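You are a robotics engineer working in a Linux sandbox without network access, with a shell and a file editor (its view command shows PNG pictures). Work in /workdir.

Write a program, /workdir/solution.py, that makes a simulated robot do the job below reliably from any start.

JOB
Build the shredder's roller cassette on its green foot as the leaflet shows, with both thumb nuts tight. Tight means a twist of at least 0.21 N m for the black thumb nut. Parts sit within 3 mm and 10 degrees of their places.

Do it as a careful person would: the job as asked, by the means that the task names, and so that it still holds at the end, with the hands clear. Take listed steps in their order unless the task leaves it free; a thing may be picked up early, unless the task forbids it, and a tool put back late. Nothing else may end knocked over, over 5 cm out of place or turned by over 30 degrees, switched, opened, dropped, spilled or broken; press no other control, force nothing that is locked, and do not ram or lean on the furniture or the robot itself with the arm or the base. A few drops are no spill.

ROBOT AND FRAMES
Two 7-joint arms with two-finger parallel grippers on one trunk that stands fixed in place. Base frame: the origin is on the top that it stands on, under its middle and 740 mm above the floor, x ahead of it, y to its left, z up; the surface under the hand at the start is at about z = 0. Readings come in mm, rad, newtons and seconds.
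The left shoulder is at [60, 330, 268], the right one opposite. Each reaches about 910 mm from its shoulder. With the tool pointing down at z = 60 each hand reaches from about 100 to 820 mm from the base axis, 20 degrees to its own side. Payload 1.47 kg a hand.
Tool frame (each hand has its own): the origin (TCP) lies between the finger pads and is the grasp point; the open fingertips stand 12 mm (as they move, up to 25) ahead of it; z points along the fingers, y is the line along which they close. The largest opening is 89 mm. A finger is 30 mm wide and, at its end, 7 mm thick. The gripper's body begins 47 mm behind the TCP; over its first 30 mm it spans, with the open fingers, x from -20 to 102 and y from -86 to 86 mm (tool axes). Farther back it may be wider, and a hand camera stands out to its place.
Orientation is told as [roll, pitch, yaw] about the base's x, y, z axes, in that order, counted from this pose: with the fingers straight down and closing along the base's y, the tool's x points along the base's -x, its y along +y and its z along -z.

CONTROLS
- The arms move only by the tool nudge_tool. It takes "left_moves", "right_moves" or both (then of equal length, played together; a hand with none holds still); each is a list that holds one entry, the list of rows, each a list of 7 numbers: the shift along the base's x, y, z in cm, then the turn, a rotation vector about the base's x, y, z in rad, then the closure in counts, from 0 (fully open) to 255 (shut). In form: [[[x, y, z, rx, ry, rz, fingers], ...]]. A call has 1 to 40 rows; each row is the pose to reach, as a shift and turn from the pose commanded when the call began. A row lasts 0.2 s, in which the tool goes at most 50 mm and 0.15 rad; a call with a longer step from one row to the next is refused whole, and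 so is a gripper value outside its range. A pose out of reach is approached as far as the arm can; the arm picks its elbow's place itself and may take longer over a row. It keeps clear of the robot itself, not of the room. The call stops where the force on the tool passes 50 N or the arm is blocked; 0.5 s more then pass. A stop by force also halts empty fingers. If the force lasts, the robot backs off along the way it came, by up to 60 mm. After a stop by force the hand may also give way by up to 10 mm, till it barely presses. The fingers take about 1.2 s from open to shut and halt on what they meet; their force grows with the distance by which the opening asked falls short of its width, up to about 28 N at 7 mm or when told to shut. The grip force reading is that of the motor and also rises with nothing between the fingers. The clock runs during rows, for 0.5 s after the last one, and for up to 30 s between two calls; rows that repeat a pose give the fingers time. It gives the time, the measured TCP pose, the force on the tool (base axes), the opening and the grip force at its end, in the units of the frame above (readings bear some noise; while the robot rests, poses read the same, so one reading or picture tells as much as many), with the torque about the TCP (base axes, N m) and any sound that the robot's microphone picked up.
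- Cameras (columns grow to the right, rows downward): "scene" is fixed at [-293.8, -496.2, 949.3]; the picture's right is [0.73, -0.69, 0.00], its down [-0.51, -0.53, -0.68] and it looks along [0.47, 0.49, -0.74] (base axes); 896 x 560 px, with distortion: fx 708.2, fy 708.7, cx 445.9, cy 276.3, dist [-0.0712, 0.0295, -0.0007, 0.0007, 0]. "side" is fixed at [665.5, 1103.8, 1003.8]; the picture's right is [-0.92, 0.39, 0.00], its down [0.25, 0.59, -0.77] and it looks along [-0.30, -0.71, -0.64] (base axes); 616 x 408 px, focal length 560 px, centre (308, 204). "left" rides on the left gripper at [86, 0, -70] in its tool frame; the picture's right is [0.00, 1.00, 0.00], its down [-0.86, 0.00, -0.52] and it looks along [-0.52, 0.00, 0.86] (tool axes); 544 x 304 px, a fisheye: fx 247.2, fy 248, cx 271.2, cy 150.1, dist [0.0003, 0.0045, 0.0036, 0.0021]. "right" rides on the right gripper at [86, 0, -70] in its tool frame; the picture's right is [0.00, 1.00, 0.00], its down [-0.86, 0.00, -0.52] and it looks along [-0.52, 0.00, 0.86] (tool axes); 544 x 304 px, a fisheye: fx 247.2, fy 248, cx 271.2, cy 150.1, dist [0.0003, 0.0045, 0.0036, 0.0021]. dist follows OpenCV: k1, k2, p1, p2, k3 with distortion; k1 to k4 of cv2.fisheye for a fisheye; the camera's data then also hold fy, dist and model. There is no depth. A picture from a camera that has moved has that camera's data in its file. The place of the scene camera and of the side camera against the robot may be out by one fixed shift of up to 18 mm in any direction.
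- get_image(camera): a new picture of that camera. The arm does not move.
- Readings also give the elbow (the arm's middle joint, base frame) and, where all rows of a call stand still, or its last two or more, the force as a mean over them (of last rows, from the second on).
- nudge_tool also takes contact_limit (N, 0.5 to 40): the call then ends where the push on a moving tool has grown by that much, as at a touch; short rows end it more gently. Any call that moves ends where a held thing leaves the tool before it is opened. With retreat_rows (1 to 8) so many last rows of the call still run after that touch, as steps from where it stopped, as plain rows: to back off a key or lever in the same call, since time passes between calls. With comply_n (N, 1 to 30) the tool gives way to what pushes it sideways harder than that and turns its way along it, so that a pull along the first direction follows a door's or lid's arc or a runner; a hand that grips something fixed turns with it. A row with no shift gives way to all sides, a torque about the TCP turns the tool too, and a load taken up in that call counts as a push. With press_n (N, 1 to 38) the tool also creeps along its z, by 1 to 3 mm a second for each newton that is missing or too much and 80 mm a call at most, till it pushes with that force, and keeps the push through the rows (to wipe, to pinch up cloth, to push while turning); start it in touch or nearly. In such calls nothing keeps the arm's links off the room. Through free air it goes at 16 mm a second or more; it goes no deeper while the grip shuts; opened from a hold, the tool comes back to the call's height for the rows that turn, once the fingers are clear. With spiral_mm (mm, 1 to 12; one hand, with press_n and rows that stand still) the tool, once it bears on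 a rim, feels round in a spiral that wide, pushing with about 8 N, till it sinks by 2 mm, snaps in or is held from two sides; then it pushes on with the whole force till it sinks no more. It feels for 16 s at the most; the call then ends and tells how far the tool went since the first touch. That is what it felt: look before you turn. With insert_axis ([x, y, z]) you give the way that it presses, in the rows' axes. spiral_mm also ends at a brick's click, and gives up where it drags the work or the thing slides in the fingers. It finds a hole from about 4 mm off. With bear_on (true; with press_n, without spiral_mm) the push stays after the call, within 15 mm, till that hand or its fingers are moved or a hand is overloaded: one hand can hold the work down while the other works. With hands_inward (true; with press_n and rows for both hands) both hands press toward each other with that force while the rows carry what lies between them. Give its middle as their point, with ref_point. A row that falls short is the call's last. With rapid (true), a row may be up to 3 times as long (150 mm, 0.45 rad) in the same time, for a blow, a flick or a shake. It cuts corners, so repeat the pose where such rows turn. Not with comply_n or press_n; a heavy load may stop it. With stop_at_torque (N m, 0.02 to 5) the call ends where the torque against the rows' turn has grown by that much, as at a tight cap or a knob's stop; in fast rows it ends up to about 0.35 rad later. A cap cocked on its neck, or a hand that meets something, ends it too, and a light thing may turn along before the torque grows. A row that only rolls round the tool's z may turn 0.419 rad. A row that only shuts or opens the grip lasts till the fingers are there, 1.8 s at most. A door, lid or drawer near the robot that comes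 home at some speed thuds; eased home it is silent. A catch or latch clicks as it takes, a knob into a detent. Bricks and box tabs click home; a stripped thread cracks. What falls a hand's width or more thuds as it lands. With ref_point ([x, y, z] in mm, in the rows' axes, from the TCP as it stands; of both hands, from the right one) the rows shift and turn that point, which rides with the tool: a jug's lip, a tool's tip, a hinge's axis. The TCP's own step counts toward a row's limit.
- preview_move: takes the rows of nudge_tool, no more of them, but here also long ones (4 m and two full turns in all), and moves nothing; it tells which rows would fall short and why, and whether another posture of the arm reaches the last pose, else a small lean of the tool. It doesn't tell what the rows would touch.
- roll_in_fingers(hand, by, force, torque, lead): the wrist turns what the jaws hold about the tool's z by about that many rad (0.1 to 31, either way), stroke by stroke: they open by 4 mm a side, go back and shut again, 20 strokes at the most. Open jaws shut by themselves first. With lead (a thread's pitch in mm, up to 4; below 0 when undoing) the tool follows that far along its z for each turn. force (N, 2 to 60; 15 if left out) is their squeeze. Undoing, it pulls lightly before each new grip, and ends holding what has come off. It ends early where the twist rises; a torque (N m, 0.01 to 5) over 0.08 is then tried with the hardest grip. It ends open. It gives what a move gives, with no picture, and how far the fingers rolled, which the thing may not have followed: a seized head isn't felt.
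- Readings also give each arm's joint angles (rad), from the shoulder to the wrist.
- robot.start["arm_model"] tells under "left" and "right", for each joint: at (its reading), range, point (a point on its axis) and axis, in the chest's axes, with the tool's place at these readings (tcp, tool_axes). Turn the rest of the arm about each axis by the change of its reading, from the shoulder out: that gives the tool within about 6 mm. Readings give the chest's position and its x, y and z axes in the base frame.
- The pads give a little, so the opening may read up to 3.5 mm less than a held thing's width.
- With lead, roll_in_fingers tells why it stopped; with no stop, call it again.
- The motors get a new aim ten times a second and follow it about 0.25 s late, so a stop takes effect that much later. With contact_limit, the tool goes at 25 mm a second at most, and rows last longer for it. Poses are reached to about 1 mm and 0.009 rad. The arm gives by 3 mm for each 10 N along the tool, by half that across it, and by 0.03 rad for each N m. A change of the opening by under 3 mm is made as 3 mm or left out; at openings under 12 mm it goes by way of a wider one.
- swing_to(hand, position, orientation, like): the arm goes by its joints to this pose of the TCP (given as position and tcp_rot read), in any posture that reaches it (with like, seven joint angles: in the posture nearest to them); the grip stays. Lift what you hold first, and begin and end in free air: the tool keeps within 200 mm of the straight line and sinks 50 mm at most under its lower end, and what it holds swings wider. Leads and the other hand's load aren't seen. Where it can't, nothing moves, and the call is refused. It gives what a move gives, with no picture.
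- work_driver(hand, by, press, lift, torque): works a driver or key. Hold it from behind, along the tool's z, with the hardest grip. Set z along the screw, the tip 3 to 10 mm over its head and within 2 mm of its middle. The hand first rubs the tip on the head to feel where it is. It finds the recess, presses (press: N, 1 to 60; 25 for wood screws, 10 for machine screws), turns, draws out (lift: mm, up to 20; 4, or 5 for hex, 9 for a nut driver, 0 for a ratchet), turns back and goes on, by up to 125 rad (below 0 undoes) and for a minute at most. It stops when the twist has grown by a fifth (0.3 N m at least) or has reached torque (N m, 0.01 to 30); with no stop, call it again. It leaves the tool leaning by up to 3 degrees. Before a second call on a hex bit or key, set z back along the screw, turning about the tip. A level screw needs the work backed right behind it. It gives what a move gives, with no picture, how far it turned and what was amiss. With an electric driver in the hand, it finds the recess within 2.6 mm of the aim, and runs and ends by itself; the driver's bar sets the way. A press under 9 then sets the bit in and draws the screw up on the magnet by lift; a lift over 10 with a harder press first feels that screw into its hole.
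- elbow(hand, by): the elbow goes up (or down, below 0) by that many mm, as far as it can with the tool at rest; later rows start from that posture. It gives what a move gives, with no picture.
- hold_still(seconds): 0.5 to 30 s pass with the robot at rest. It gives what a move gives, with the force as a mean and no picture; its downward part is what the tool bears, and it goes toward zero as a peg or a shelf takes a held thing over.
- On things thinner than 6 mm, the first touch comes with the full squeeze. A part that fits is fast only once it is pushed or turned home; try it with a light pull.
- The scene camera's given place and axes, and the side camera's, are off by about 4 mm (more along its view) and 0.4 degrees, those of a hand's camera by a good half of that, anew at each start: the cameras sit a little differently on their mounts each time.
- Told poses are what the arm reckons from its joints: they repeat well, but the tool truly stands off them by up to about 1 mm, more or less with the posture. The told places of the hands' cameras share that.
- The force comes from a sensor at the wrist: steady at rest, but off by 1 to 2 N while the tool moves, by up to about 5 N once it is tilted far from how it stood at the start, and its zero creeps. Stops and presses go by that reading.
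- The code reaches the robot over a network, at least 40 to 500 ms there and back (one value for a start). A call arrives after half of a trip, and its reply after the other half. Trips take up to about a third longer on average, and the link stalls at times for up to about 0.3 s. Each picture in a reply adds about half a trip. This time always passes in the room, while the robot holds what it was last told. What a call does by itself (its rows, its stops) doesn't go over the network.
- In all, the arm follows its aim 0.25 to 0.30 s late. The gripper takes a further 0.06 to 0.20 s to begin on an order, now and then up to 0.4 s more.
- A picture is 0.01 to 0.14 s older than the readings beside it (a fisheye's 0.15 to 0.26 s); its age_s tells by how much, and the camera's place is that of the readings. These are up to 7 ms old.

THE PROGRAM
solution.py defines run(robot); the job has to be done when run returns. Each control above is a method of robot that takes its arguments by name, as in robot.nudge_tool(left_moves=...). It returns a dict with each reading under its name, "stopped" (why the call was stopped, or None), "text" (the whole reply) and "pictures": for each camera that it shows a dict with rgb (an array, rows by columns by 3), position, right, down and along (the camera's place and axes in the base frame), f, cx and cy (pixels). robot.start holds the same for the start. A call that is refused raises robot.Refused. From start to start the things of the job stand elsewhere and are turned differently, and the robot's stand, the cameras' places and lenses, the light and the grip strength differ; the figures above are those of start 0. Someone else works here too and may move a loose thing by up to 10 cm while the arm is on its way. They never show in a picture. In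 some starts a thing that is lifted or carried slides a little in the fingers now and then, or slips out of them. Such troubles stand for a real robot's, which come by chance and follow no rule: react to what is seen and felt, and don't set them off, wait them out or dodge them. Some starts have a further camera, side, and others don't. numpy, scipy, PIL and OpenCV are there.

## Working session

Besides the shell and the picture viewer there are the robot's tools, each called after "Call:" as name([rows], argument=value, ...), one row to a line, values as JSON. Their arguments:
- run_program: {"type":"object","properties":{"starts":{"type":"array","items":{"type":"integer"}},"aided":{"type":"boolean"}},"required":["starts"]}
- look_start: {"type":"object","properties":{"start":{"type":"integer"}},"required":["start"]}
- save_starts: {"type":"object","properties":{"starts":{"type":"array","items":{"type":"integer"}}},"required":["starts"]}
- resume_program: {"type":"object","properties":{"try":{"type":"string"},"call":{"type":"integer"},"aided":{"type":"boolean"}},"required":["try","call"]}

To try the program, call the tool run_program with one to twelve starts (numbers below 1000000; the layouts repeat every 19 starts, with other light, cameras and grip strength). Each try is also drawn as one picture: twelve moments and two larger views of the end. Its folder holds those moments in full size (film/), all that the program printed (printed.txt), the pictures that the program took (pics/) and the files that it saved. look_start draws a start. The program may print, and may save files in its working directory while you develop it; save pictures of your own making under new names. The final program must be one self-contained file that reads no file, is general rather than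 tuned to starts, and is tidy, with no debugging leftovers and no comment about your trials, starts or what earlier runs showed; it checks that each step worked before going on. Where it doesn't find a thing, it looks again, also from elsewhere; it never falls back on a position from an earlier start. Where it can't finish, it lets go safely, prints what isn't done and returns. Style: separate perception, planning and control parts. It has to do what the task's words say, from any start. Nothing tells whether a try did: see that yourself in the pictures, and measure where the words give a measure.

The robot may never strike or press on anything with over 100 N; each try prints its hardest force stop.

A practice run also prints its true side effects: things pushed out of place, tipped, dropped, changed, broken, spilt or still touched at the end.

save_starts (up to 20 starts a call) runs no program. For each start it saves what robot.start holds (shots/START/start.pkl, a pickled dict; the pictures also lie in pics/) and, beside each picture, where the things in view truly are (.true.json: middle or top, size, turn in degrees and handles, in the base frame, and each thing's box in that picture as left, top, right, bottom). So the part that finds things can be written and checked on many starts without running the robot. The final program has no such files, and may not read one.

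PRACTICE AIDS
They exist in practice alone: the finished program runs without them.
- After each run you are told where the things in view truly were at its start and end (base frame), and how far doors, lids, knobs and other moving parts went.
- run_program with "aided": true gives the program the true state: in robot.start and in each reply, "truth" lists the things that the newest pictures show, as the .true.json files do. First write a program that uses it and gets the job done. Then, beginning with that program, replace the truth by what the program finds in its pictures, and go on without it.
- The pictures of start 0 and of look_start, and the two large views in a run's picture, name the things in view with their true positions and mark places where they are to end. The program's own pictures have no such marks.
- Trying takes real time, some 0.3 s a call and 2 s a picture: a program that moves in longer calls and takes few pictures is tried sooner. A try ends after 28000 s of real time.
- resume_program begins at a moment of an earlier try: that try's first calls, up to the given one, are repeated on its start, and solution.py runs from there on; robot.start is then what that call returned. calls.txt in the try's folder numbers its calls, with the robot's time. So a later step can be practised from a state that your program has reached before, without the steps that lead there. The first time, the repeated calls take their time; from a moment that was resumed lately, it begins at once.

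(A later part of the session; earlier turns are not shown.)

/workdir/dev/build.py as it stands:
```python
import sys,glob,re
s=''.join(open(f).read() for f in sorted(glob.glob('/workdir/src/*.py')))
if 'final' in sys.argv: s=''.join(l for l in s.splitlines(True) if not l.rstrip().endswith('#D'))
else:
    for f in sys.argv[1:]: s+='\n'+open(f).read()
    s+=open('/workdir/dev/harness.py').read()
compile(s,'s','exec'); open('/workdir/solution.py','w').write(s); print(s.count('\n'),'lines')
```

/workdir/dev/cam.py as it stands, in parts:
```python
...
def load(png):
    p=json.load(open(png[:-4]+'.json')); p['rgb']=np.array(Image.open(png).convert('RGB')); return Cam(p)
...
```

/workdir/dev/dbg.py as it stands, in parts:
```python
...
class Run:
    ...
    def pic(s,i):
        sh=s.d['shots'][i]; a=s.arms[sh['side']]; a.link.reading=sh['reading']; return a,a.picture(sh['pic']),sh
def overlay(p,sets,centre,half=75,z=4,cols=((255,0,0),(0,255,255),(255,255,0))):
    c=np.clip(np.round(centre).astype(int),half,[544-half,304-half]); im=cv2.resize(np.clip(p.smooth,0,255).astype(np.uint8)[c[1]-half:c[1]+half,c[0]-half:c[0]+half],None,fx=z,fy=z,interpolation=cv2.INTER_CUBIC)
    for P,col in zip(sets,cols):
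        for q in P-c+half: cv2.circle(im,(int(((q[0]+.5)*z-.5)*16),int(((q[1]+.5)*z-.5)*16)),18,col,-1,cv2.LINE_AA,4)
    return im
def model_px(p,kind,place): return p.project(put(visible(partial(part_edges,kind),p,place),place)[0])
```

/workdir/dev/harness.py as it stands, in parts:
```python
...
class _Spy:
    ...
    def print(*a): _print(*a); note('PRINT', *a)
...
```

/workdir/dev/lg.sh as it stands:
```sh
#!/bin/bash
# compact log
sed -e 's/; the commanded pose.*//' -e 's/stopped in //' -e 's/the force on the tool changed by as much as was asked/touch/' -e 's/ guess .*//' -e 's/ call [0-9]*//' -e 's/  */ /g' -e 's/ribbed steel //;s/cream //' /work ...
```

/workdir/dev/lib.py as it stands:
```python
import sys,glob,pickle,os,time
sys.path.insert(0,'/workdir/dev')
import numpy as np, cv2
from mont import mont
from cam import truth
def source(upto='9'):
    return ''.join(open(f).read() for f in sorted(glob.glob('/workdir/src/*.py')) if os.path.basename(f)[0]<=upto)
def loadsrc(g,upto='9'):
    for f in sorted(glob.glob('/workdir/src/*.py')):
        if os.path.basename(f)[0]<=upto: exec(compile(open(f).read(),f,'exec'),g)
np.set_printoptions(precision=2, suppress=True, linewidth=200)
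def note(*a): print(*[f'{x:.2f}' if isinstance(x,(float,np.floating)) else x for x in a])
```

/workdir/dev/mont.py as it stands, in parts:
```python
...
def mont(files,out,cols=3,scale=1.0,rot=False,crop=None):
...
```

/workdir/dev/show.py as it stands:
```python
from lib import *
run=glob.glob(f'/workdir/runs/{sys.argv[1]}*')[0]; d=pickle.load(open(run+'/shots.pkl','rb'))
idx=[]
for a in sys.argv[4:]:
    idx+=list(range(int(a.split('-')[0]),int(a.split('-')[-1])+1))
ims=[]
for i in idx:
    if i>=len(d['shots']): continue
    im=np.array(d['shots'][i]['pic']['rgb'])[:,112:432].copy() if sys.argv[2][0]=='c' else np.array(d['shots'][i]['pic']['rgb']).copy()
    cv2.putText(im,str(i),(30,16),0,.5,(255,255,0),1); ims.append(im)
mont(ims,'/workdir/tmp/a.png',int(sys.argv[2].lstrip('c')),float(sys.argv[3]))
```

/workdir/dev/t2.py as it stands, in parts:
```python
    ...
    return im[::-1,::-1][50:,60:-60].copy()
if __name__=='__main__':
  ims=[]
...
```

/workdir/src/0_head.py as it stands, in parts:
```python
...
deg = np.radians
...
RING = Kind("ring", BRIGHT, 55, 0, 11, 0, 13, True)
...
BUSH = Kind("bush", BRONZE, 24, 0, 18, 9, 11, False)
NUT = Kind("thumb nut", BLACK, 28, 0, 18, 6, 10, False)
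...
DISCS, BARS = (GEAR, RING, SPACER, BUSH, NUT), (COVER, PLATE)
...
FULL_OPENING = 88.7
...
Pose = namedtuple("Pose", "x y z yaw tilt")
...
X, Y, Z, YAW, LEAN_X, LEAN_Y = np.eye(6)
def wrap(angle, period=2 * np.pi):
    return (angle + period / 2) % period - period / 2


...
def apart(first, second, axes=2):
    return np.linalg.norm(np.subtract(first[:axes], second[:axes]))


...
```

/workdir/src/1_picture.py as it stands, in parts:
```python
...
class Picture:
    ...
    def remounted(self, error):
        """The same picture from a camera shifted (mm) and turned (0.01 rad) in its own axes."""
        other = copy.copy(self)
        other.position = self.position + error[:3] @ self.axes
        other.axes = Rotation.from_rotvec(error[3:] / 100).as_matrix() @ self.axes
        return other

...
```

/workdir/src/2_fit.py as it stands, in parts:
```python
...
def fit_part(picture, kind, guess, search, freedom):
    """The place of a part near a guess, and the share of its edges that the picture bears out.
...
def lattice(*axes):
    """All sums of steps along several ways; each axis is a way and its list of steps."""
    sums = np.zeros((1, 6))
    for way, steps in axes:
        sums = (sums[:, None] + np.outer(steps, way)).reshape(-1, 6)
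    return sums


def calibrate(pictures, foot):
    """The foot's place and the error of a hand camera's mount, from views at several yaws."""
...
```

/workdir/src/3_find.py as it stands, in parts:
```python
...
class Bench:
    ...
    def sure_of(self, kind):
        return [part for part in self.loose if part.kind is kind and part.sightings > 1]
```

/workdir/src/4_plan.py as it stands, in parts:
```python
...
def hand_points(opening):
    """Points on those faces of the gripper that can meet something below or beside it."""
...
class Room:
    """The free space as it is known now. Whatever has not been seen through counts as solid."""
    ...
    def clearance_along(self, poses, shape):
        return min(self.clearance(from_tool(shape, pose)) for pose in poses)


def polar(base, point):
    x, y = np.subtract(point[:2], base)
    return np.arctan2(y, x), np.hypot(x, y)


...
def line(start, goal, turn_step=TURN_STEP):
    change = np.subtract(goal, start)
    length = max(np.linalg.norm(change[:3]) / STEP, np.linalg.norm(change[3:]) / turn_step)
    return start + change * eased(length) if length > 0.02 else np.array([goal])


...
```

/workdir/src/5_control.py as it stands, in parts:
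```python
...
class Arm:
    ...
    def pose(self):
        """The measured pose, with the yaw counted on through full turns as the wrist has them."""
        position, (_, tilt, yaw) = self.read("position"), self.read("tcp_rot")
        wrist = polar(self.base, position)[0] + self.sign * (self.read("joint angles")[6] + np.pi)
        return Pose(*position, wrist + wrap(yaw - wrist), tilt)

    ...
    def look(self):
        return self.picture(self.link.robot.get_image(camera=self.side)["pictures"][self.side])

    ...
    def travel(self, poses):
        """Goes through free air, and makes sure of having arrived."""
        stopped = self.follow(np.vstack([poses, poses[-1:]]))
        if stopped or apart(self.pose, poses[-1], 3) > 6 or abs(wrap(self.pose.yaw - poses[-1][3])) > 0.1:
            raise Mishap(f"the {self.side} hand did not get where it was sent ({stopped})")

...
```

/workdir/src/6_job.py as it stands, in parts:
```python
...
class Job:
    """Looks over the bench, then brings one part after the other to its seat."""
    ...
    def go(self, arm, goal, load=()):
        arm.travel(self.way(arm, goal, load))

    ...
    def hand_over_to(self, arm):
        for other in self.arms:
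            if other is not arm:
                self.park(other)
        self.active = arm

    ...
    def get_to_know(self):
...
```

```bash
cd /workdir && bash dev/lg.sh 022_start0 260 | head -70; cat runs/022_start0/printed.txt | tail -30
```

```text
 pic 0 left|#1|#2|#3|#4|#5| parked right 55 380|#6|#7|#8|#9|#10|#11|gauge left [329.6 0.76] -0.34 [-2.45 1.2 1.32 -0.49 -0.18 -0.24] 0.88| parked left 55 380|#12|#13|#14|#15|#16|#17|#18|#19|#20|#21|#22|#23|gauge right [331.09 0.59] -0.03 [ 3.49 1.61 -4.02 -0.2
STEP gear 22 18 118.00| parked right 55 380|#24| truth gear [221.0, 192.0, 6.0] 31.00 0 tcp [220.8 193.1 86. ]| closer [219.86 193.17 0. -0.51 0. 0. ] [219.86 193.17 24.29 2.98 0. ] 64 1.58| grip 47.9 22.6 [-0.06 0.43 0.91 0. 0. ]|#25| truth gear [331.0, 22.0,
STEP gear -22 18 157.50|#27| closer [ 84.44 231.25 0. -0.5 0. 0. ] [ 85.07 229.66 28.51 1.95 -0.44] 64 9.56| grip 47.9 22.1 [ 0.13 0.14 0.39 -0.01 -0. ]|#28| truth gear [492.0, 438.0, 6.0] 62.00 0 tcp [490.6 436.5 86.8]| closer [491.55 437.23 0. 0.02 0. 0. ] [
STEP gear cover 0 31 215.60|#31| truth black gear cover [328.0, -205.0, 4.0] 63.00 0 tcp [ 329.2 -205.7 85.1]| closer [ 327.58 -204.71 0. 2.66 0. 0. ] [ 327.58 -204.71 23.4 1.09 0. ] 70 1.38| grip 54.1 25.4 [ 0.02 -0.09 0.2 -0. 0.01]|#32| truth black gear cove
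STEP ring 22 39 240.00|#34| truth ring [386.0, 449.0, 6.0] 128.00 0 tcp [385.8 448.2 85.3]| closer [384.72 448.63 0. 0.14 0. 0. ] [384.72 448.63 23.22 3.55 0. ] 71 0.09| grip 54.7 27.2 [0.18 0.27 0.48 0. 0. ]| stop 131 row 5 (left hand): the held thing left th
STEP ring 22 39 260.70|#35| truth ring [348.0, 259.0, 6.0] 106.00 0 tcp [348.6 259.1 85.2]| closer [346.7 258.4 0. -0.2 0. 0. ] [346.7 258.4 23.22 3.99 0. ] 71 0.14| grip 55.3 27.5 [ 0.7 -0.2 -0.32 0. 0. ]|#36| truth ring [330.0, 23.0, 138.0] -33.00 0 tcp [329
STEP spacer -22 39 293.30|#38| truth blue spacer [209.0, 62.0, 6.0] 166.00 0 tcp [207.2 62.2 87.8]| closer [208.52 63.38 0. -0. 0. 0. ] [208.52 63.38 26.17 2.09 0. ] 45 0.16| grip 29.2 25.0 [ 0.08 -0.18 0.23 0. -0.01]|#39| truth blue spacer [330.0, -21.0, 139.
STEP ring -22 50 318.70|#41| truth ring [590.0, 297.0, 6.0] -157.00 0 tcp [589.5 294.1 84.5]| closer [590.07 295.87 0. 0.42 0. 0. ] [590.07 295.87 23.22 4.61 0. ] 71 0.76| grip 55.3 25.5 [-0.47 0.33 -0.42 -0. -0.01]| stop 173 row 5 (left hand): the held thing 
STEP ring -22 50 343.00|#42| truth ring [318.0, 161.0, 6.0] 164.00 0 tcp [318.8 160.8 85.6]| closer [317.7 160.84 0. -0.26 0. 0. ] [317.7 160.84 23.22 4.45 0. ] 71 1.20| grip 54.7 25.6 [ 0.4 0.36 0.18 -0. 0.01]|#43| truth ring [330.0, -22.0, 138.0] -21.00 0 tc
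STEP spacer 22 50 381.70| parked left 55 380|#46| truth blue spacer [406.0, -399.0, 6.0] 70.00 0 tcp [ 408.7 -393.6 87.6]| closer [ 406.46 -398.42 0. -0. 0. 0. ] [ 406.46 -398.42 26.17 -4.45 0. ] 45 0.23| grip 29.6 26.0 [0.14 0.12 0.23 0. 0. ]|#47| truth blue 
STEP ring 22 61 421.80| parked right 55 380|#49| truth ring [490.0, 148.0, 6.0] -27.00 0 tcp [491.1 147.5 85.4]| closer [489.86 148.3 0. -0.46 0. 0. ] [489.86 148.3 23.22 0.59 0. ] 71 1.71| grip 54.7 25.2 [0.14 0.2 0.18 0. 0. ]|#50| truth ring [330.0, 22.0, 13
STEP spacer -22 61 457.60| parked left 55 380|#52| truth blue spacer [395.0, -346.0, 6.0] -3.00 0 tcp [ 395.4 -345.5 88.6]| closer [ 395.23 -345.55 0. -0. 0. 0. ] [ 395.23 -345.55 26.17 -3.14 0. ] 45 0.09| grip 29.6 25.3 [-0.23 0.15 0.43 -0. -0. ]|#53| truth b
STEP ring -22 72 496.10|#55|#56|#57|#58|#59|#60|#61|#62| parked right 55 380|#63|#64|#65| truth ring [589.0, 296.0, 6.0] -156.00 0 tcp [588.3 296.4 84.5]| closer [588.72 295.14 0. 0.41 0. 0. ] [588.72 295.14 23.22 4.34 0. ] 71 0.56| grip 54.7 24.8 [-0.22 -0.24
STEP ring -22 72 558.30|#66|#67|#68| truth ring [385.0, 447.0, 6.0] 129.00 0 tcp [385.8 448.6 85.2]| closer [385.2 446.8 0. 0.21 0. 0. ] [385.2 446.8 23.22 3.35 0. ] 71 0.09| grip 55.3 25.6 [-0.3 0.2 0.18 -0. 0. ]|#69| truth ring [330.0, -22.0, 139.0] 36.00 0 
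STEP spacer 22 72 593.60|#71| truth blue spacer [498.0, -25.0, 6.0] 37.00 0 tcp [497. -26. 88.1]| closer [497.09 -24.8 0. -0. 0. 0. ] [497.09 -24.8 26.17 0.52 0. ] 45 4.22| grip 29.6 26.7 [-0.49 0. 0.03 0. -0.01]|#72| truth blue spacer [331.0, 22.0, 139.0] 96.
STEP ring 22 83 624.60|#74| closer [577.86 251.35 0. 0.02 0. 0. ] [577.52 252.55 27.54 4.99 -0.44] 71 8.31| grip 55.3 26.7 [-0.22 -0.45 1.16 -0. -0. ]|#75| truth ring [470.0, 316.0, 6.0] -167.00 0 tcp [469.6 314.8 85.5]| closer [469.46 317.19 0. 0.22 0. 0. ] [
STEP spacer -22 83 683.50| parked left 55 380|#78| closer [ 184.49 -321.92 0. 0. 0. 0. ] [ 187. -321.92 30.21 -3.14 -0.44] 45 7.66| grip 29.2 25.7 [-0.1 0.42 -0.31 -0. 0. ]|#79| truth blue spacer [326.0, -301.0, 6.0] -56.00 0 tcp [ 326.9 -301.7 88. ]| closer [
STEP end plate 0 96 736.50|#82| truth green end plate [555.0, -322.0, 5.0] -67.00 0 tcp [ 557.5 -326.1 85.5]| closer [ 555.2 -321.58 0. 0.39 0. 0. ] [ 555.2 -321.58 24.05 -4.32 0. ] 66 0.16| grip 50.0 26.4 [ 0.3 -0.12 0.45 0.01 0.01]|#83| truth green end plate
STEP end plate 0 96 794.70|#87| truth green end plate [187.0, -91.0, 23.0] 102.00 0 tcp [186.1 -92.1 86. ]|#88| truth green end plate [187.0, -91.0, 23.0] 102.00 0 tcp [186. -91.5 260.3]|PRINT Trying again: the end plate is no longer where it was.
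STEP end plate 0 96 803.10|#89|#90|#91|#92|#93|#94|#95|#96| truth green end plate [187.0, -91.0, 23.0] 102.00 0 tcp [187.7 -93.6 85.8]|#97| truth green end plate [187.0, -91.0, 23.0] 102.00 0 tcp [188.3 -93.9 260.6]|PRINT Trying again: the end plate is no long
Trying again: the left hand did not get where it was sent (stopped in row 5 (left hand): the held thing left the tool; the commanded pose is now the measured one).
Trying again: the left hand did not get where it was sent (stopped in row 5 (left hand): the held thing left the tool; the commanded pose is now the measured one).
Trying again: the left hand did not get where it was sent (stopped in row 17 (left hand): the held thing left the tool; the commanded pose is now the measured one).
Trying again: the end plate does not go onto its pins.
Trying again: the end plate is no longer where it was.
Trying again: the end plate is no longer where it was.
Not done: the end plate could not be seated.
sim 839 s, real 734 s, cpu 84 s, 444 calls, 98 pics
```

```bash
cd /workdir && cat > dev/x_cal.py <<'EOF'
def _gauge_more(self, arm):
    foot = self.bench.foot
    psi = polar(arm.base, foot)[0]
    arm.opening = FULL_OPENING
    for twist, z, dx, dy in [(270,145,0,0),(180,145,0,0),(90,145,0,0),(90,250,0,0),(135,200,40,40),(180,250,0,0),(225,200,-40,40),(270,250,0,0),(315,165,0,0),(45,165,0,0),(135,150,-30,-40),(225,150,30,-40)]:
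        arm.travel(line(arm.pose, Pose(foot[0]+dx, foot[1]+dy, z, psi + arm.sign*deg(twist), 0)))
        arm.look(); note('CAL', arm.side)
_g = Job.gauge
def _gauge(self, arm):
    _g(self, arm); _gauge_more(self, arm)
Job.gauge = _gauge
def _build(self):
    self.get_to_know()
    arm = self.active
    for arm in self.arms[::-1]:
      for kind in DISCS + BARS:
        best = []
        for part in self.bench.sure_of(kind):
            room = Room(self.bench, without=part)
            psi = polar(arm.base, part.place)[0]
            poses = [Pose(*part.place[:2], 86, psi + arm.sign*deg(t), 0) for t in (60, 150, 240, 320)]
            r = apart(arm.base, part.place)
            if 270 < r < 600 and abs(psi) < 1.3 and apart(arm.base*(1,-1), part.place) > 330 and room.clearance_along([p._replace(yaw=y) for p in poses[:1] for y in np.arange(0,6.3,.4)], hand_points(88)) > 8:
                best.append((abs(r-420), len(best), part, poses))
        if not best: continue
        _, _, part, poses = min(best)
        self.hand_over_to(arm)
        self.go(arm, poses[0])
        for p in poses:
            arm.travel(line(arm.pose, p)); arm.look(); note('PART', arm.side, kind.name, part.place)
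        arm.travel(line(arm.pose, arm.pose._replace(z=170)))
Job.build = _build
EOF
python3 dev/build.py dev/x_cal.py
```

```text
1295 lines
```

Call:
run_program(starts=[7,12,15], aided=true)

```text
start 7: the program ran to its end; ended at 32 s after 21 calls; force stops 1, the hardest at 80 N; side effects: none; picture: runs/023_start7/film.png
truly, at the start (base frame, mm): cream gear middle [447.0, 406.0, 6.0], turned 132.0 degrees; cream gear middle [652.0, 267.0, 6.0], turned 133.0 degrees; black gear cover middle [11.0, 174.0, 4.0], turned 141.0 degrees; ribbed steel ring middle [488.0, 582.0, 6.0], turned 61.0 degrees; blue spacer middle [56.0, -101.0, 6.0], turned -13.0 degrees; ribbed steel ring middle [312.0, 534.0, 6.0], turned -35.0 degrees; blue spacer middle [218.0, 295.0, 6.0], turned 121.0 degrees; ribbed steel ring middle [610.0, 395.0, 6.0], turned 94.0 degrees; blue spacer middle [158.0, 166.0, 6.0], turned -92.0 degrees; ribbed steel ring middle [642.0, 553.0, 6.0], turned -98.0 degrees; blue spacer middle [200.0, 119.0, 6.0], turned -63.0 degrees; ribbed steel ring middle [283.0, 351.0, 6.0], turned 160.0 degrees; blue spacer middle [131.0, -2.0, 6.0], turned 134.0 degrees; green end plate middle [240.0, -176.0, 5.0], turned -44.0 degrees; bronze bush middle [559.0, 442.0, 9.0], turned 121.0 degrees; bronze bush middle [371.0, 387.0, 9.0], turned 166.0 degrees
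truly, at the end (base frame, mm): cream gear middle [447.0, 406.0, 6.0], turned 132.0 degrees; cream gear middle [652.0, 267.0, 6.0], turned 133.0 degrees; black gear cover middle [11.0, 174.0, 4.0], turned 141.0 degrees; ribbed steel ring middle [488.0, 582.0, 6.0], turned 61.0 degrees; blue spacer middle [56.0, -101.0, 6.0], turned -13.0 degrees; ribbed steel ring middle [312.0, 534.0, 6.0], turned -35.0 degrees; blue spacer middle [218.0, 295.0, 6.0], turned 121.0 degrees; ribbed steel ring middle [610.0, 395.0, 6.0], turned 94.0 degrees; blue spacer middle [158.0, 166.0, 6.0], turned -92.0 degrees; ribbed steel ring middle [642.0, 553.0, 6.0], turned -98.0 degrees; blue spacer middle [200.0, 119.0, 6.0], turned -63.0 degrees; ribbed steel ring middle [283.0, 351.0, 6.0], turned 160.0 degrees; blue spacer middle [131.0, -2.0, 6.0], turned 134.0 degrees; green end plate middle [240.0, -176.0, 5.0], turned -44.0 degrees; bronze bush middle [559.0, 442.0, 9.0], turned 121.0 degrees; bronze bush middle [371.0, 387.0, 9.0], turned 166.0 degrees
Not done: the left hand did not get where it was sent (stopped in row 4 (left hand): the force on the tool passed its limit at 80 N (the readings are from after the stop) (hand on the other arm); the commanded pose is now the measured one).
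sim 32 s, real 35 s, cpu 10 s, 21 calls, 6 pics

start 12: the program ran to its end; ended at 337 s after 169 calls; force stops 0; side effects: none; picture: runs/023_start12/film.png
truly, at the start (base frame, mm): cream gear middle [498.0, 121.0, 6.0], turned -84.0 degrees; cream gear middle [251.0, 391.0, 6.0], turned 151.0 degrees; black gear cover middle [137.0, -132.0, 4.0], turned -103.0 degrees; ribbed steel ring middle [404.0, 423.0, 6.0], turned -82.0 degrees; blue spacer middle [227.0, -1.0, 6.0], turned 167.0 degrees; ribbed steel ring middle [94.0, 228.0, 6.0], turned 54.0 degrees; blue spacer middle [261.0, -257.0, 6.0], turned -159.0 degrees; ribbed steel ring middle [556.0, 410.0, 6.0], turned -81.0 degrees; blue spacer middle [368.0, -384.0, 6.0], turned -158.0 degrees; ribbed steel ring middle [234.0, 247.0, 6.0], turned 104.0 degrees; blue spacer middle [288.0, -314.0, 6.0], turned 138.0 degrees; ribbed steel ring middle [417.0, 270.0, 6.0], turned 125.0 degrees; blue spacer middle [401.0, -216.0, 6.0], turned 63.0 degrees; green end plate middle [457.0, -83.0, 5.0], turned 61.0 degrees; bronze bush middle [422.0, 102.0, 9.0], turned 30.0 degrees; bronze bush middle [302.0, -111.0, 9.0], turned 90.0 degrees
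truly, at the end (base frame, mm): cream gear middle [498.0, 121.0, 6.0], turned -84.0 degrees; cream gear middle [251.0, 391.0, 6.0], turned 151.0 degrees; black gear cover middle [137.0, -132.0, 4.0], turned -103.0 degrees; ribbed steel ring middle [404.0, 423.0, 6.0], turned -82.0 degrees; blue spacer middle [227.0, -1.0, 6.0], turned 167.0 degrees; ribbed steel ring middle [94.0, 228.0, 6.0], turned 54.0 degrees; blue spacer middle [261.0, -257.0, 6.0], turned -159.0 degrees; ribbed steel ring middle [556.0, 410.0, 6.0], turned -81.0 degrees; blue spacer middle [368.0, -384.0, 6.0], turned -158.0 degrees; ribbed steel ring middle [234.0, 247.0, 6.0], turned 104.0 degrees; blue spacer middle [288.0, -314.0, 6.0], turned 138.0 degrees; ribbed steel ring middle [417.0, 270.0, 6.0], turned 125.0 degrees; blue spacer middle [401.0, -216.0, 6.0], turned 63.0 degrees; green end plate middle [457.0, -83.0, 5.0], turned 61.0 degrees; bronze bush middle [422.0, 102.0, 9.0], turned 30.0 degrees; bronze bush middle [302.0, -111.0, 9.0], turned 90.0 degrees
The cassette is built and both thumb nuts are tight.
sim 337 s, real 262 s, cpu 29 s, 169 calls, 68 pics

start 15: the program ran to its end; ended at 464 s after 200 calls; force stops 0; side effects: none; picture: runs/023_start15/film.png
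truly, at the start (base frame, mm): cream gear middle [278.0, -32.0, 6.0], turned 127.0 degrees; cream gear middle [222.0, 248.0, 6.0], turned 2.0 degrees; black gear cover middle [280.0, -162.0, 4.0], turned 13.0 degrees; ribbed steel ring middle [335.0, 538.0, 6.0], turned -18.0 degrees; blue spacer middle [492.0, -250.0, 6.0], turned -61.0 degrees; ribbed steel ring middle [197.0, 401.0, 6.0], turned 41.0 degrees; blue spacer middle [484.0, 70.0, 6.0], turned -6.0 degrees; ribbed steel ring middle [353.0, 395.0, 6.0], turned 113.0 degrees; blue spacer middle [216.0, 158.0, 6.0], turned -75.0 degrees; ribbed steel ring middle [471.0, 607.0, 6.0], turned -28.0 degrees; blue spacer middle [435.0, -71.0, 6.0], turned 84.0 degrees; ribbed steel ring middle [483.0, 413.0, 6.0], turned -108.0 degrees; blue spacer middle [496.0, -144.0, 6.0], turned -73.0 degrees; green end plate middle [400.0, 57.0, 5.0], turned 89.0 degrees; bronze bush middle [407.0, 304.0, 9.0], turned 96.0 degrees; bronze bush middle [417.0, 222.0, 9.0], turned 139.0 degrees
truly, at the end (base frame, mm): cream gear middle [278.0, -32.0, 6.0], turned 127.0 degrees; cream gear middle [222.0, 248.0, 6.0], turned 2.0 degrees; black gear cover middle [280.0, -162.0, 4.0], turned 13.0 degrees; ribbed steel ring middle [335.0, 538.0, 6.0], turned -18.0 degrees; blue spacer middle [492.0, -250.0, 6.0], turned -61.0 degrees; ribbed steel ring middle [197.0, 401.0, 6.0], turned 41.0 degrees; blue spacer middle [484.0, 70.0, 6.0], turned -6.0 degrees; ribbed steel ring middle [353.0, 395.0, 6.0], turned 113.0 degrees; blue spacer middle [216.0, 158.0, 6.0], turned -75.0 degrees; ribbed steel ring middle [471.0, 607.0, 6.0], turned -28.0 degrees; blue spacer middle [435.0, -71.0, 6.0], turned 84.0 degrees; ribbed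 steel ring middle [483.0, 413.0, 6.0], turned -108.0 degrees; blue spacer middle [496.0, -144.0, 6.0], turned -73.0 degrees; green end plate middle [400.0, 57.0, 5.0], turned 89.0 degrees; bronze bush middle [407.0, 304.0, 9.0], turned 96.0 degrees; bronze bush middle [417.0, 222.0, 9.0], turned 139.0 degrees
The cassette is built and both thumb nuts are tight.
sim 464 s, real 339 s, cpu 32 s, 200 calls, 79 pics
```

View /workdir/runs/023_start7/film.png

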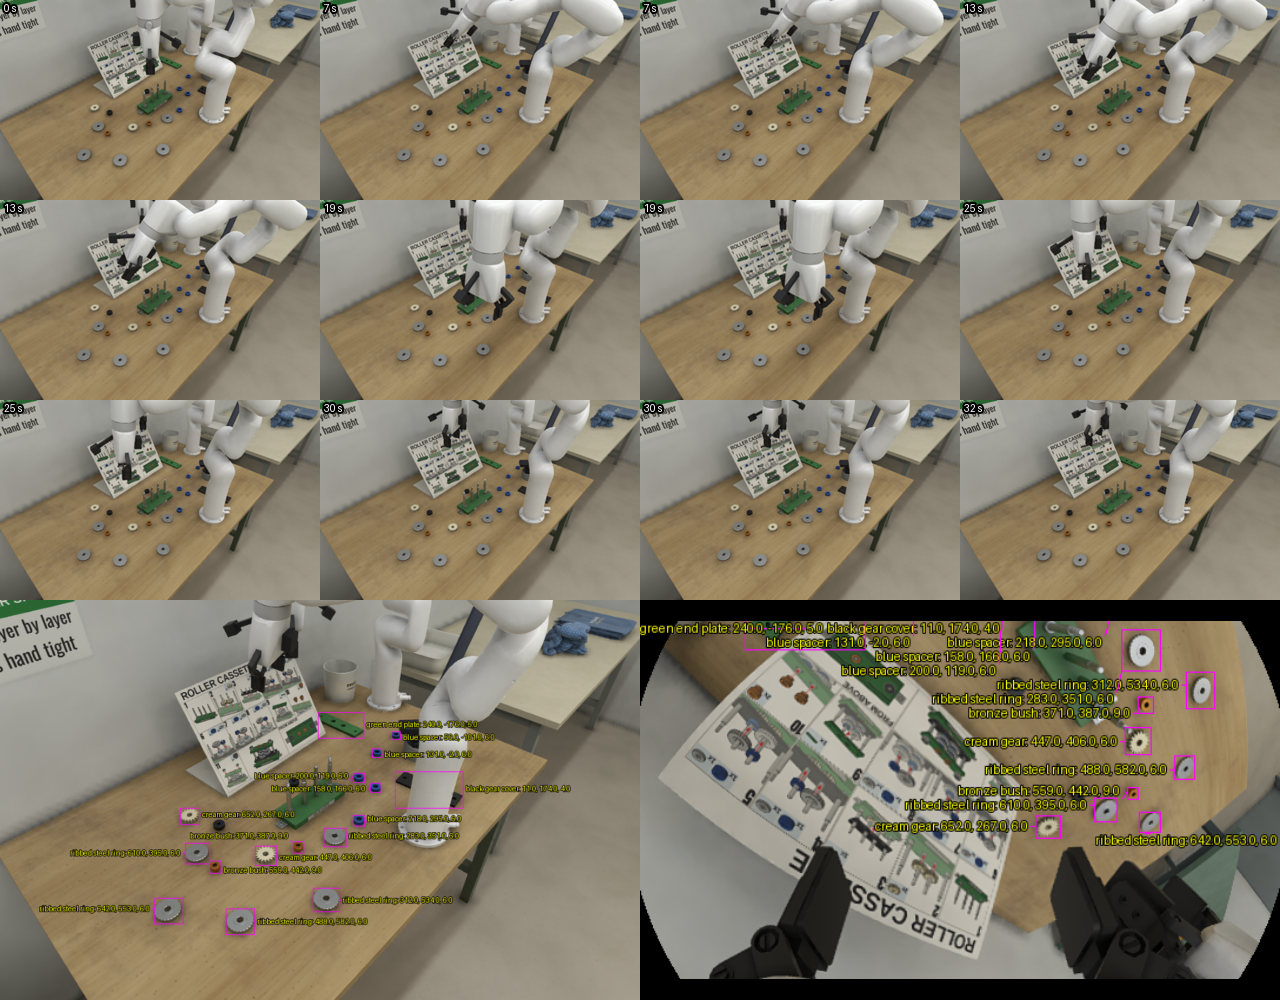

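```bash
cd /workdir && cat runs/023_start7/log.txt | cut -c1-300; python3 - <<'EOF'
import pickle,numpy as np
d=pickle.load(open('runs/023_start7/shots.pkl','rb'))
s=d['start']
for k in ('left_position','right_position','right_elbow','right_joint angles','left_joint angles'): print(k,s[k])
for c in d['calls']: print(c['time'],c['left_position'],c['left_tcp_rot'],c['right_position'])
print(s['arm_model']['right'])
EOF
```

```text
    pic 0 left call 3
    pic 1 left call 6
    pic 2 left call 9
    pic 3 left call 12
    pic 4 left call 15
    pic 5 left call 18
    preview left hand would fall short: row 4, 5, 6, 7, 8 (row 4: the arm would meet the other arm; short by 18.0 mm and 0.052 rad; no clear posture reaches the last pose from here; it does with the tool turned by [0.157, -0.209, 0.017] rad about the base axes)
    stop 21 stopped in row 4 (left hand): the force on the tool passed its limit at 80 N (the readings are from after the stop) (hand on the other arm); the commanded pose is now the measured one
PRINT Not done: the left hand did not get where it was sent (stopped in row 4 (left hand): the force on the tool passed its limit at 80 N (the readings are from after the stop) (hand on the other arm); the commanded pose is now the measured one).
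PRINT sim 32 s, real 35 s, cpu 10 s, 21 calls, 6 pics
left_position [354.3, 396.8, 340.4]
right_position [390.4, 33.6, 355.5]
right_elbow [105.9, -281.0, 558.1]
right_joint angles [0.747, 0.051, 0.089, 1.618, -0.003, 1.475, -2.304]
left_joint angles [-0.822, -0.677, 0.41, 2.25, 0.251, 1.527, 2.637]
7.2 [436.2, 193.2, 345.0] [0.0, 0.653, 2.796] [390.4, 33.7, 355.5]
11.2 [446.3, 434.3, 344.9] [0.007, 0.648, -2.876] [390.4, 33.7, 355.5]
15.3 [316.7, 636.1, 344.8] [-0.002, 0.648, -2.272] [390.3, 33.7, 355.5]
19.3 [317.2, 635.7, 345.5] [-0.003, 0.101, -2.273] [390.4, 33.6, 355.5]
23.5 [446.5, 433.2, 345.1] [-0.002, 0.099, -2.88] [390.4, 33.6, 355.5]
27.4 [435.7, 193.5, 344.6] [0.002, 0.1, 2.798] [390.3, 33.6, 355.5]
32.2 [428.6, 169.1, 343.8] [0.105, 0.197, 2.73] [381.2, 28.7, 353.7]
{'at': [0.74683, 0.04974, 0.08936, 1.61722, -0.00436, 1.47498, -2.30401], 'range': [[-3.05433, 3.05433], [-2.02458, 2.05949], [-3.05433, 3.05433], [-0.05236, 3.15905], [-3.05433, 3.05433], [-1.65806, 3.10669], [-3.05433, 3.05433]], 'point': [[60.0, -330.0, 0.0], [60.0, -330.0, 0.0], [70.7, -320.1, 292.7], [105.8, -281.2, 290.1], [339.5, -22.8, 334.4], [339.5, -22.8, 334.4], [390.4, 33.6, 237.4]], 'axis': [[0.0, 0.0, 1.0], [-0.6794, 0.7338, 0.0], [0.0365, 0.0338, 0.9988], [-0.7421, 0.6703, 0.0044], [0.6669, 0.739, -0.0959], [-0.7424, 0.67, 0.0002], [-0.0002, 0.0, -1.0]], 'slides': [False, False, False, False, False, False, False], 'tcp': [390.3, 33.6, 87.6], 'tool_axes': [[-1.0, 0.0009, 0.0002], [0.0009, 1.0, 0.0], [-0.0002, 0.0, -1.0]]}
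```

```bash
cd /workdir
grep -E "gauge|PART" runs/023_start12/log.txt | uniq | cut -c1-150; grep -E "gauge|PART" runs/023_start15/log.txt | uniq| cut -c1-150; cd dev; python3 show.py 023_start15 3 0.8 8-23 >/dev/null; grep -n -B1 CAL ../runs/023_start15/log.txt | grep pic | awk '{printf "%s ", $3}'
```

```text
gauge left [329.8  50.2] -0.06 [-0.43  0.67 -3.04  0.04 -0.18 -0.1 ] 0.87
gauge right [330.02  50.75] -0.11 [ 1.29  2.35 -0.18  0.04  0.01  0.04] 0.91
PART right spacer [225.93  -0.51   0.    -0.     0.     0.  ]
PART right bush [422.18 102.28   0.     0.     0.     0.  ]
PART left ring [417.42 270.62   0.     0.11   0.     0.  ]
PART left spacer [225.93  -0.51   0.    -0.     0.     0.  ]
PART left bush [422.18 102.28   0.     0.     0.     0.  ]
gauge left [330.55 149.53] -0.05 [ 0.54  1.71 -2.46  0.11 -0.11 -0.  ] 0.85
gauge right [330.8  149.66] 0.13 [-2.09 -1.53 -3.02  0.04  0.03 -0.13] 0.81
PART right gear [279.1  -32.09   0.     0.12   0.     0.  ]
PART right spacer [ 492.17 -251.41    0.     -0.      0.      0.  ]
PART right gear cover [ 279.77 -164.29    0.      1.8     0.      0.  ]
PART left gear [279.1  -32.09   0.     0.12   0.     0.  ]
PART left ring [486.42 419.3    0.    -0.52   0.     0.  ]
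PART left spacer [437.17 -73.6    0.     0.     0.     0.  ]
PART left bush [408.11 305.87   0.     0.     0.     0.  ]
PART left thumb nut [238.92 103.9    0.     0.     0.     0.  ]
12 13 14 15 16 17 18 19 20 21 22 23 35 36 37 38 39 40 41 42 43 44 45 46 
```

View /workdir/tmp/a.png

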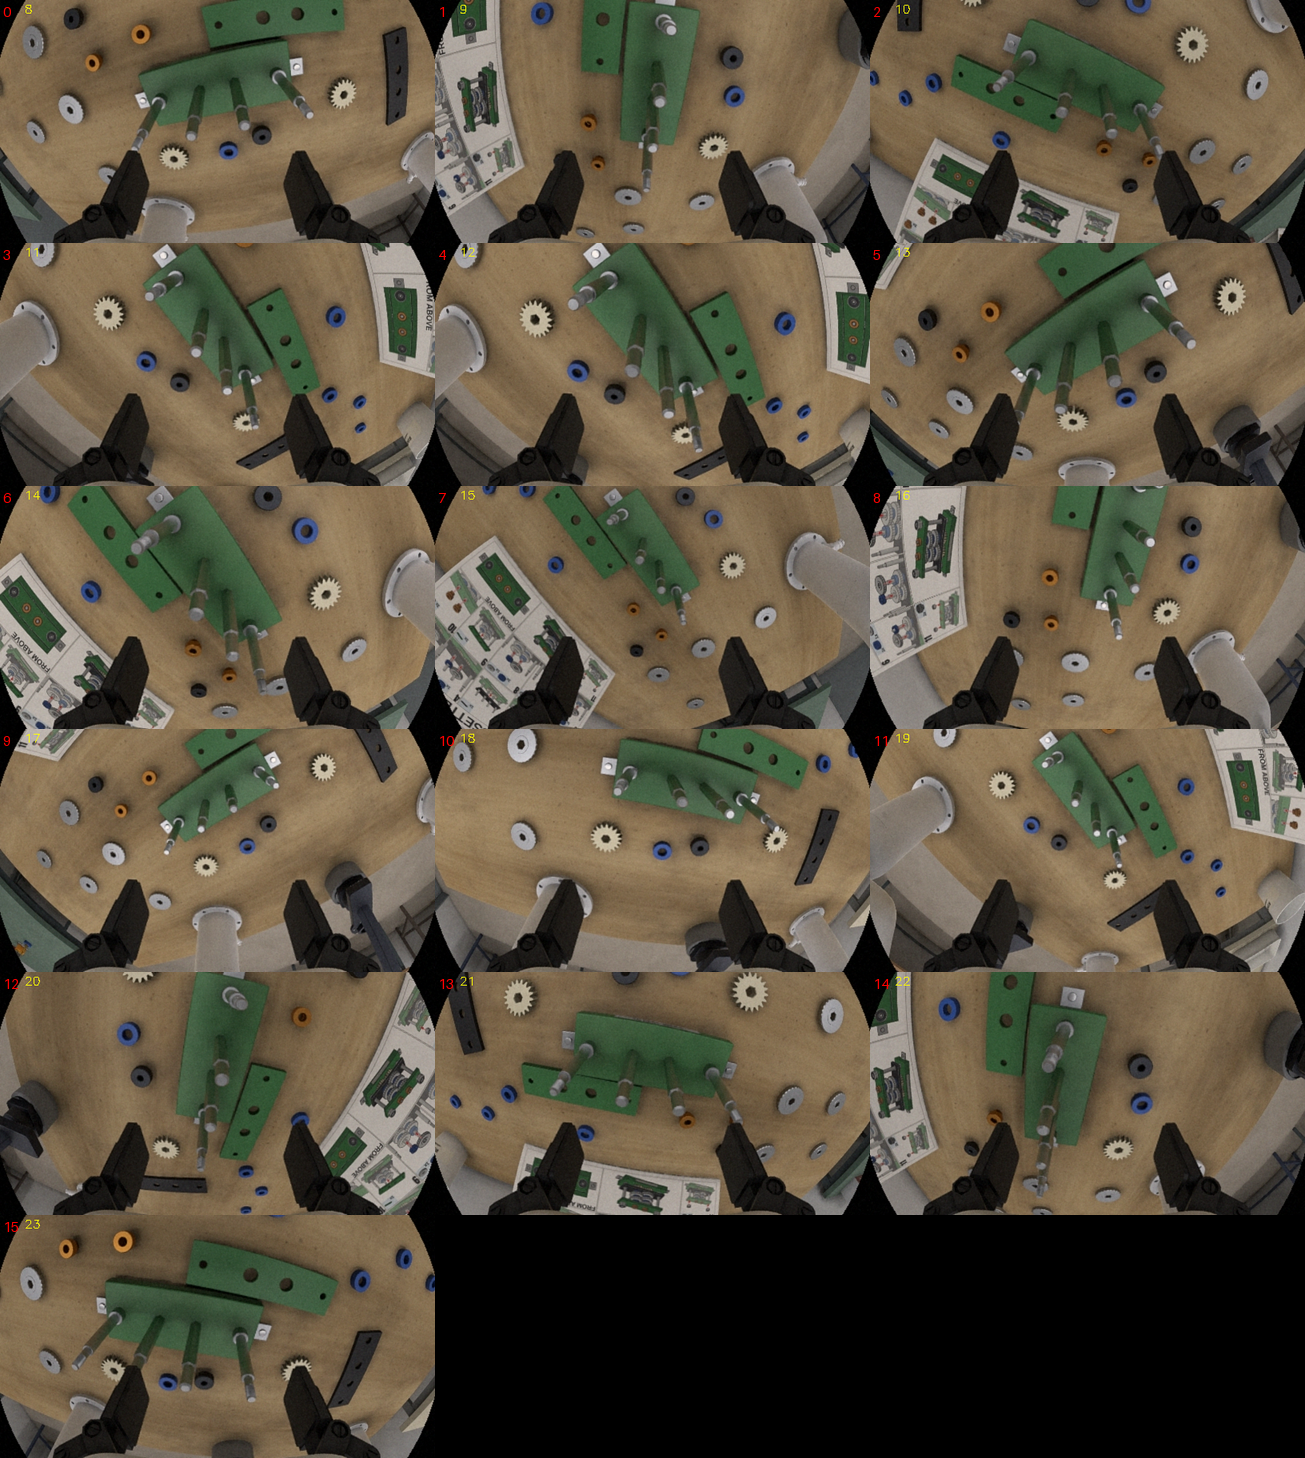

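```bash
cd /workdir/dev && cat > ba.py <<'EOF'
from dbg import *
KN={k.name:k for k in DISCS+BARS}
def groups(R):
    cal={'left':[],'right':[]}; parts=[]; last=None; pics=[]
    for l in R.log:
        if l.startswith('    pic'): last=int(l.split()[1]); pics.append(last)
        elif l.startswith('gauge'): cal[l.split()[1]]+=pics[-4:]
        elif l.startswith('CAL'): cal[l.split()[1]].append(last)
        elif l.startswith('PART'):
            side=l.split()[1]; kind=KN[l[6+len(side):l.index('[')].strip()]; pl=np.array(list(map(float,l[l.index('[')+1:-1].split())))
            if parts and parts[-1][0]==side and parts[-1][1] is kind: parts[-1][3].append(last)
            else: parts.append([side,kind,pl,[last]])
    return cal,parts
def raw(R,i):
    a=R.arms[R.d['shots'][i]['side']]; m=a.mount; a.mount=np.zeros(6); _,p,sh=R.pic(i); pose=a.pose; a.mount=m; return p,pose
def bias(R,parts,side,mount):
    for s,kind,pl,idx in parts:
        if s!=side: continue
        P=[];yw=[];ag=[]
        for i in idx:
            p,pose=raw(R,i); p=p.remounted(mount)
            st=np.arange(-9,9.1,1.5); turns=deg(np.arange(-30,30,4)) if kind.hexagon else [0]
            q,a=fit_part(p,kind,pl,lattice((X,st),(Y,st),(YAW,turns)),np.array([5*X,5*Y,.1*YAW])); P.append(q); yw.append(pose.yaw); ag.append(a)
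        P=np.array(P); A=[]
        for y in yw: A+= [[1,0,np.cos(y),-np.sin(y)],[0,1,np.sin(y),np.cos(y)]]
        A=np.array(A); sol=np.linalg.lstsq(A,P[:,:2].ravel(),rcond=None)[0]
        print('    %-10s'%kind.name,'fwd,side',sol[2:].round(2),'res %.2f'%np.std(A@sol-P[:,:2].ravel()),'ag',np.round(ag,2),np.round(np.degrees(wrap(P[:,3]-P[0,3],np.pi/3)),1) if kind.hexagon else '')
if __name__=='__main__':
  np.set_printoptions(precision=2,suppress=True,linewidth=200)
  for n in (12,15):
    R=Run(f'023_start{n}'); cal,parts=groups(R)
    for side in cal:
        pics=[raw(R,i)[0] for i in cal[side]]
        for sel in (pics[:4],pics):
            f,m,ag=calibrate(sel,R.arms[side].foot); print(n,side,len(sel),f[:2],round(np.degrees(f[3]),2),m,round(ag,2)); bias(R,parts,side,m)
EOF
python3 ba.py
```

```text
12 left 4 [329.8   50.19] -0.06 [-0.47  0.67 -3.06  0.03 -0.2  -0.11] 0.87
    ring       fwd,side [0.5 0.1] res 0.21 ag [0.99 0.95 0.96 0.99] [ 0.   0.6  3.4 -0.5]
    spacer     fwd,side [ 0.45 -0.12] res 0.13 ag [0.93 0.98 0.98 1.  ] 
    bush       fwd,side [ 0.54 -0.  ] res 0.14 ag [0.96 0.96 0.93 0.91] 
12 left 16 [329.84  50.15] -0.31 [ 0.2   0.15 -2.81  0.28  0.14 -0.42] 0.86
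    ring       fwd,side [0.4 0.2] res 0.22 ag [0.99 0.95 0.97 0.94] [ 0.   0.7 -0.7  3.6]
    spacer     fwd,side [0.36 0.01] res 0.11 ag [0.97 0.97 1.   1.  ] 
    bush       fwd,side [0.43 0.11] res 0.12 ag [0.91 0.96 0.87 0.91] 
12 right 4 [330.01  50.76] -0.12 [ 1.29  2.36 -0.18  0.03  0.01  0.04] 0.9
    spacer     fwd,side [ 0.49 -0.08] res 0.14 ag [0.98 1.   1.   1.  ] 
    bush       fwd,side [ 0.53 -0.22] res 0.23 ag [0.95 0.87 0.82 0.91] 
12 right 16 [330.02  50.76] -0.07 [ 1.05  2.36 -0.1   0.02 -0.12  0.11] 0.87
    spacer     fwd,side [ 0.48 -0.1 ] res 0.13 ag [1. 1. 1. 1.] 
    bush       fwd,side [ 0.53 -0.24] res 0.22 ag [0.96 0.91 0.78 0.91] 
15 left 4 [330.56 149.52] -0.03 [ 0.58  1.69 -2.49  0.12 -0.08  0.02] 0.86
    gear       fwd,side [0.58 0.03] res 0.07 ag [0.93 0.97 0.98 0.96] [ 0.  -0.2 -0.   0. ]
    ring       fwd,side [0.26 0.01] res 0.21 ag [0.86 0.87 0.9  0.92] [ 0.   4.2 -0.6  0. ]
    spacer     fwd,side [0.28 0.03] res 0.11 ag [1.   1.   0.97 0.95] 
    bush       fwd,side [ 0.48 -0.03] res 0.07 ag [0.93 0.96 0.98 0.95] 
    thumb nut  fwd,side [ 0.6  -0.06] res 0.12 ag [0.67 0.89 0.86 0.91] 
15 left 16 [330.64 149.49] -0.1 [ 0.44  1.15 -2.09  0.36 -0.2   0.01] 0.86
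    gear       fwd,side [0.45 0.07] res 0.06 ag [0.94 0.97 0.98 0.97] [ 0.  -0.1 -0.  -0. ]
    ring       fwd,side [0.11 0.06] res 0.19 ag [0.86 0.9  0.87 0.94] [ 0.   4.  -0.5  0.1]
    spacer     fwd,side [0.16 0.08] res 0.11 ag [1.   1.   0.97 0.97] 
    bush       fwd,side [0.31 0.01] res 0.07 ag [0.93 0.96 0.96 0.95] 
    thumb nut  fwd,side [ 0.44 -0.01] res 0.11 ag [0.69 0.91 0.86 0.93] 
15 right 4 [330.81 149.66] 0.13 [-2.11 -1.52 -2.99  0.03  0.02 -0.12] 0.8
    gear       fwd,side [0.16 0.02] res 0.29 ag [0.95 1.   1.   1.  ] [ 0.  -0.2 -0.  -0.1]
    spacer     fwd,side [0.96 0.05] res 0.10 ag [0.93 0.98 0.98 0.95] 
    gear cover fwd,side [-0.45  0.23] res 0.61 ag [0.79 0.86 0.66 0.91] 
15 right 16 [330.8  149.78] -0.15 [-2.05 -2.13 -2.69  0.31  0.06 -0.59] 0.77
    gear       fwd,side [0.02 0.01] res 0.29 ag [0.95 1.   1.   1.  ] [ 0.  -0.2 -0.1  0. ]
    spacer     fwd,side [0.86 0.06] res 0.11 ag [0.92 0.98 0.98 0.9 ] 
    gear cover fwd,side [-0.5   0.22] res 0.64 ag [0.84 0.88 0.66 0.92] 
```

```bash
cd /workdir/dev && cat > v1.py <<'EOF'
from ba import *
ims=[]
for n,want in ((12,[('left',RING),('left',BUSH)]),(15,[('left',RING),('left',NUT)])):
    R=Run(f'023_start{n}'); cal,parts=groups(R)
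    for s,kind,pl,idx in parts:
        if (s,kind) not in want: continue
        for i in idx[:3]:
            a,p,sh=R.pic(i); st=np.arange(-9,9.1,1.5); turns=deg(np.arange(-30,30,4)) if kind.hexagon else [0]
            q,ag=fit_part(p,kind,pl,lattice((X,st),(Y,st),(YAW,turns)),np.array([5*X,5*Y,.1*YAW]))
            px=model_px(p,kind,q); h=48 if kind is RING else 32
            ims.append(overlay(p,[px[::1] if i==idx[0] else px[:0]],px.mean(0),h,320//(2*h)+(0)))
ims=[cv2.resize(i,(300,300)) for i in ims]
mont(ims,'/workdir/tmp/a.png',6,1)
EOF
python3 v1.py
```

```text
(no output)
```

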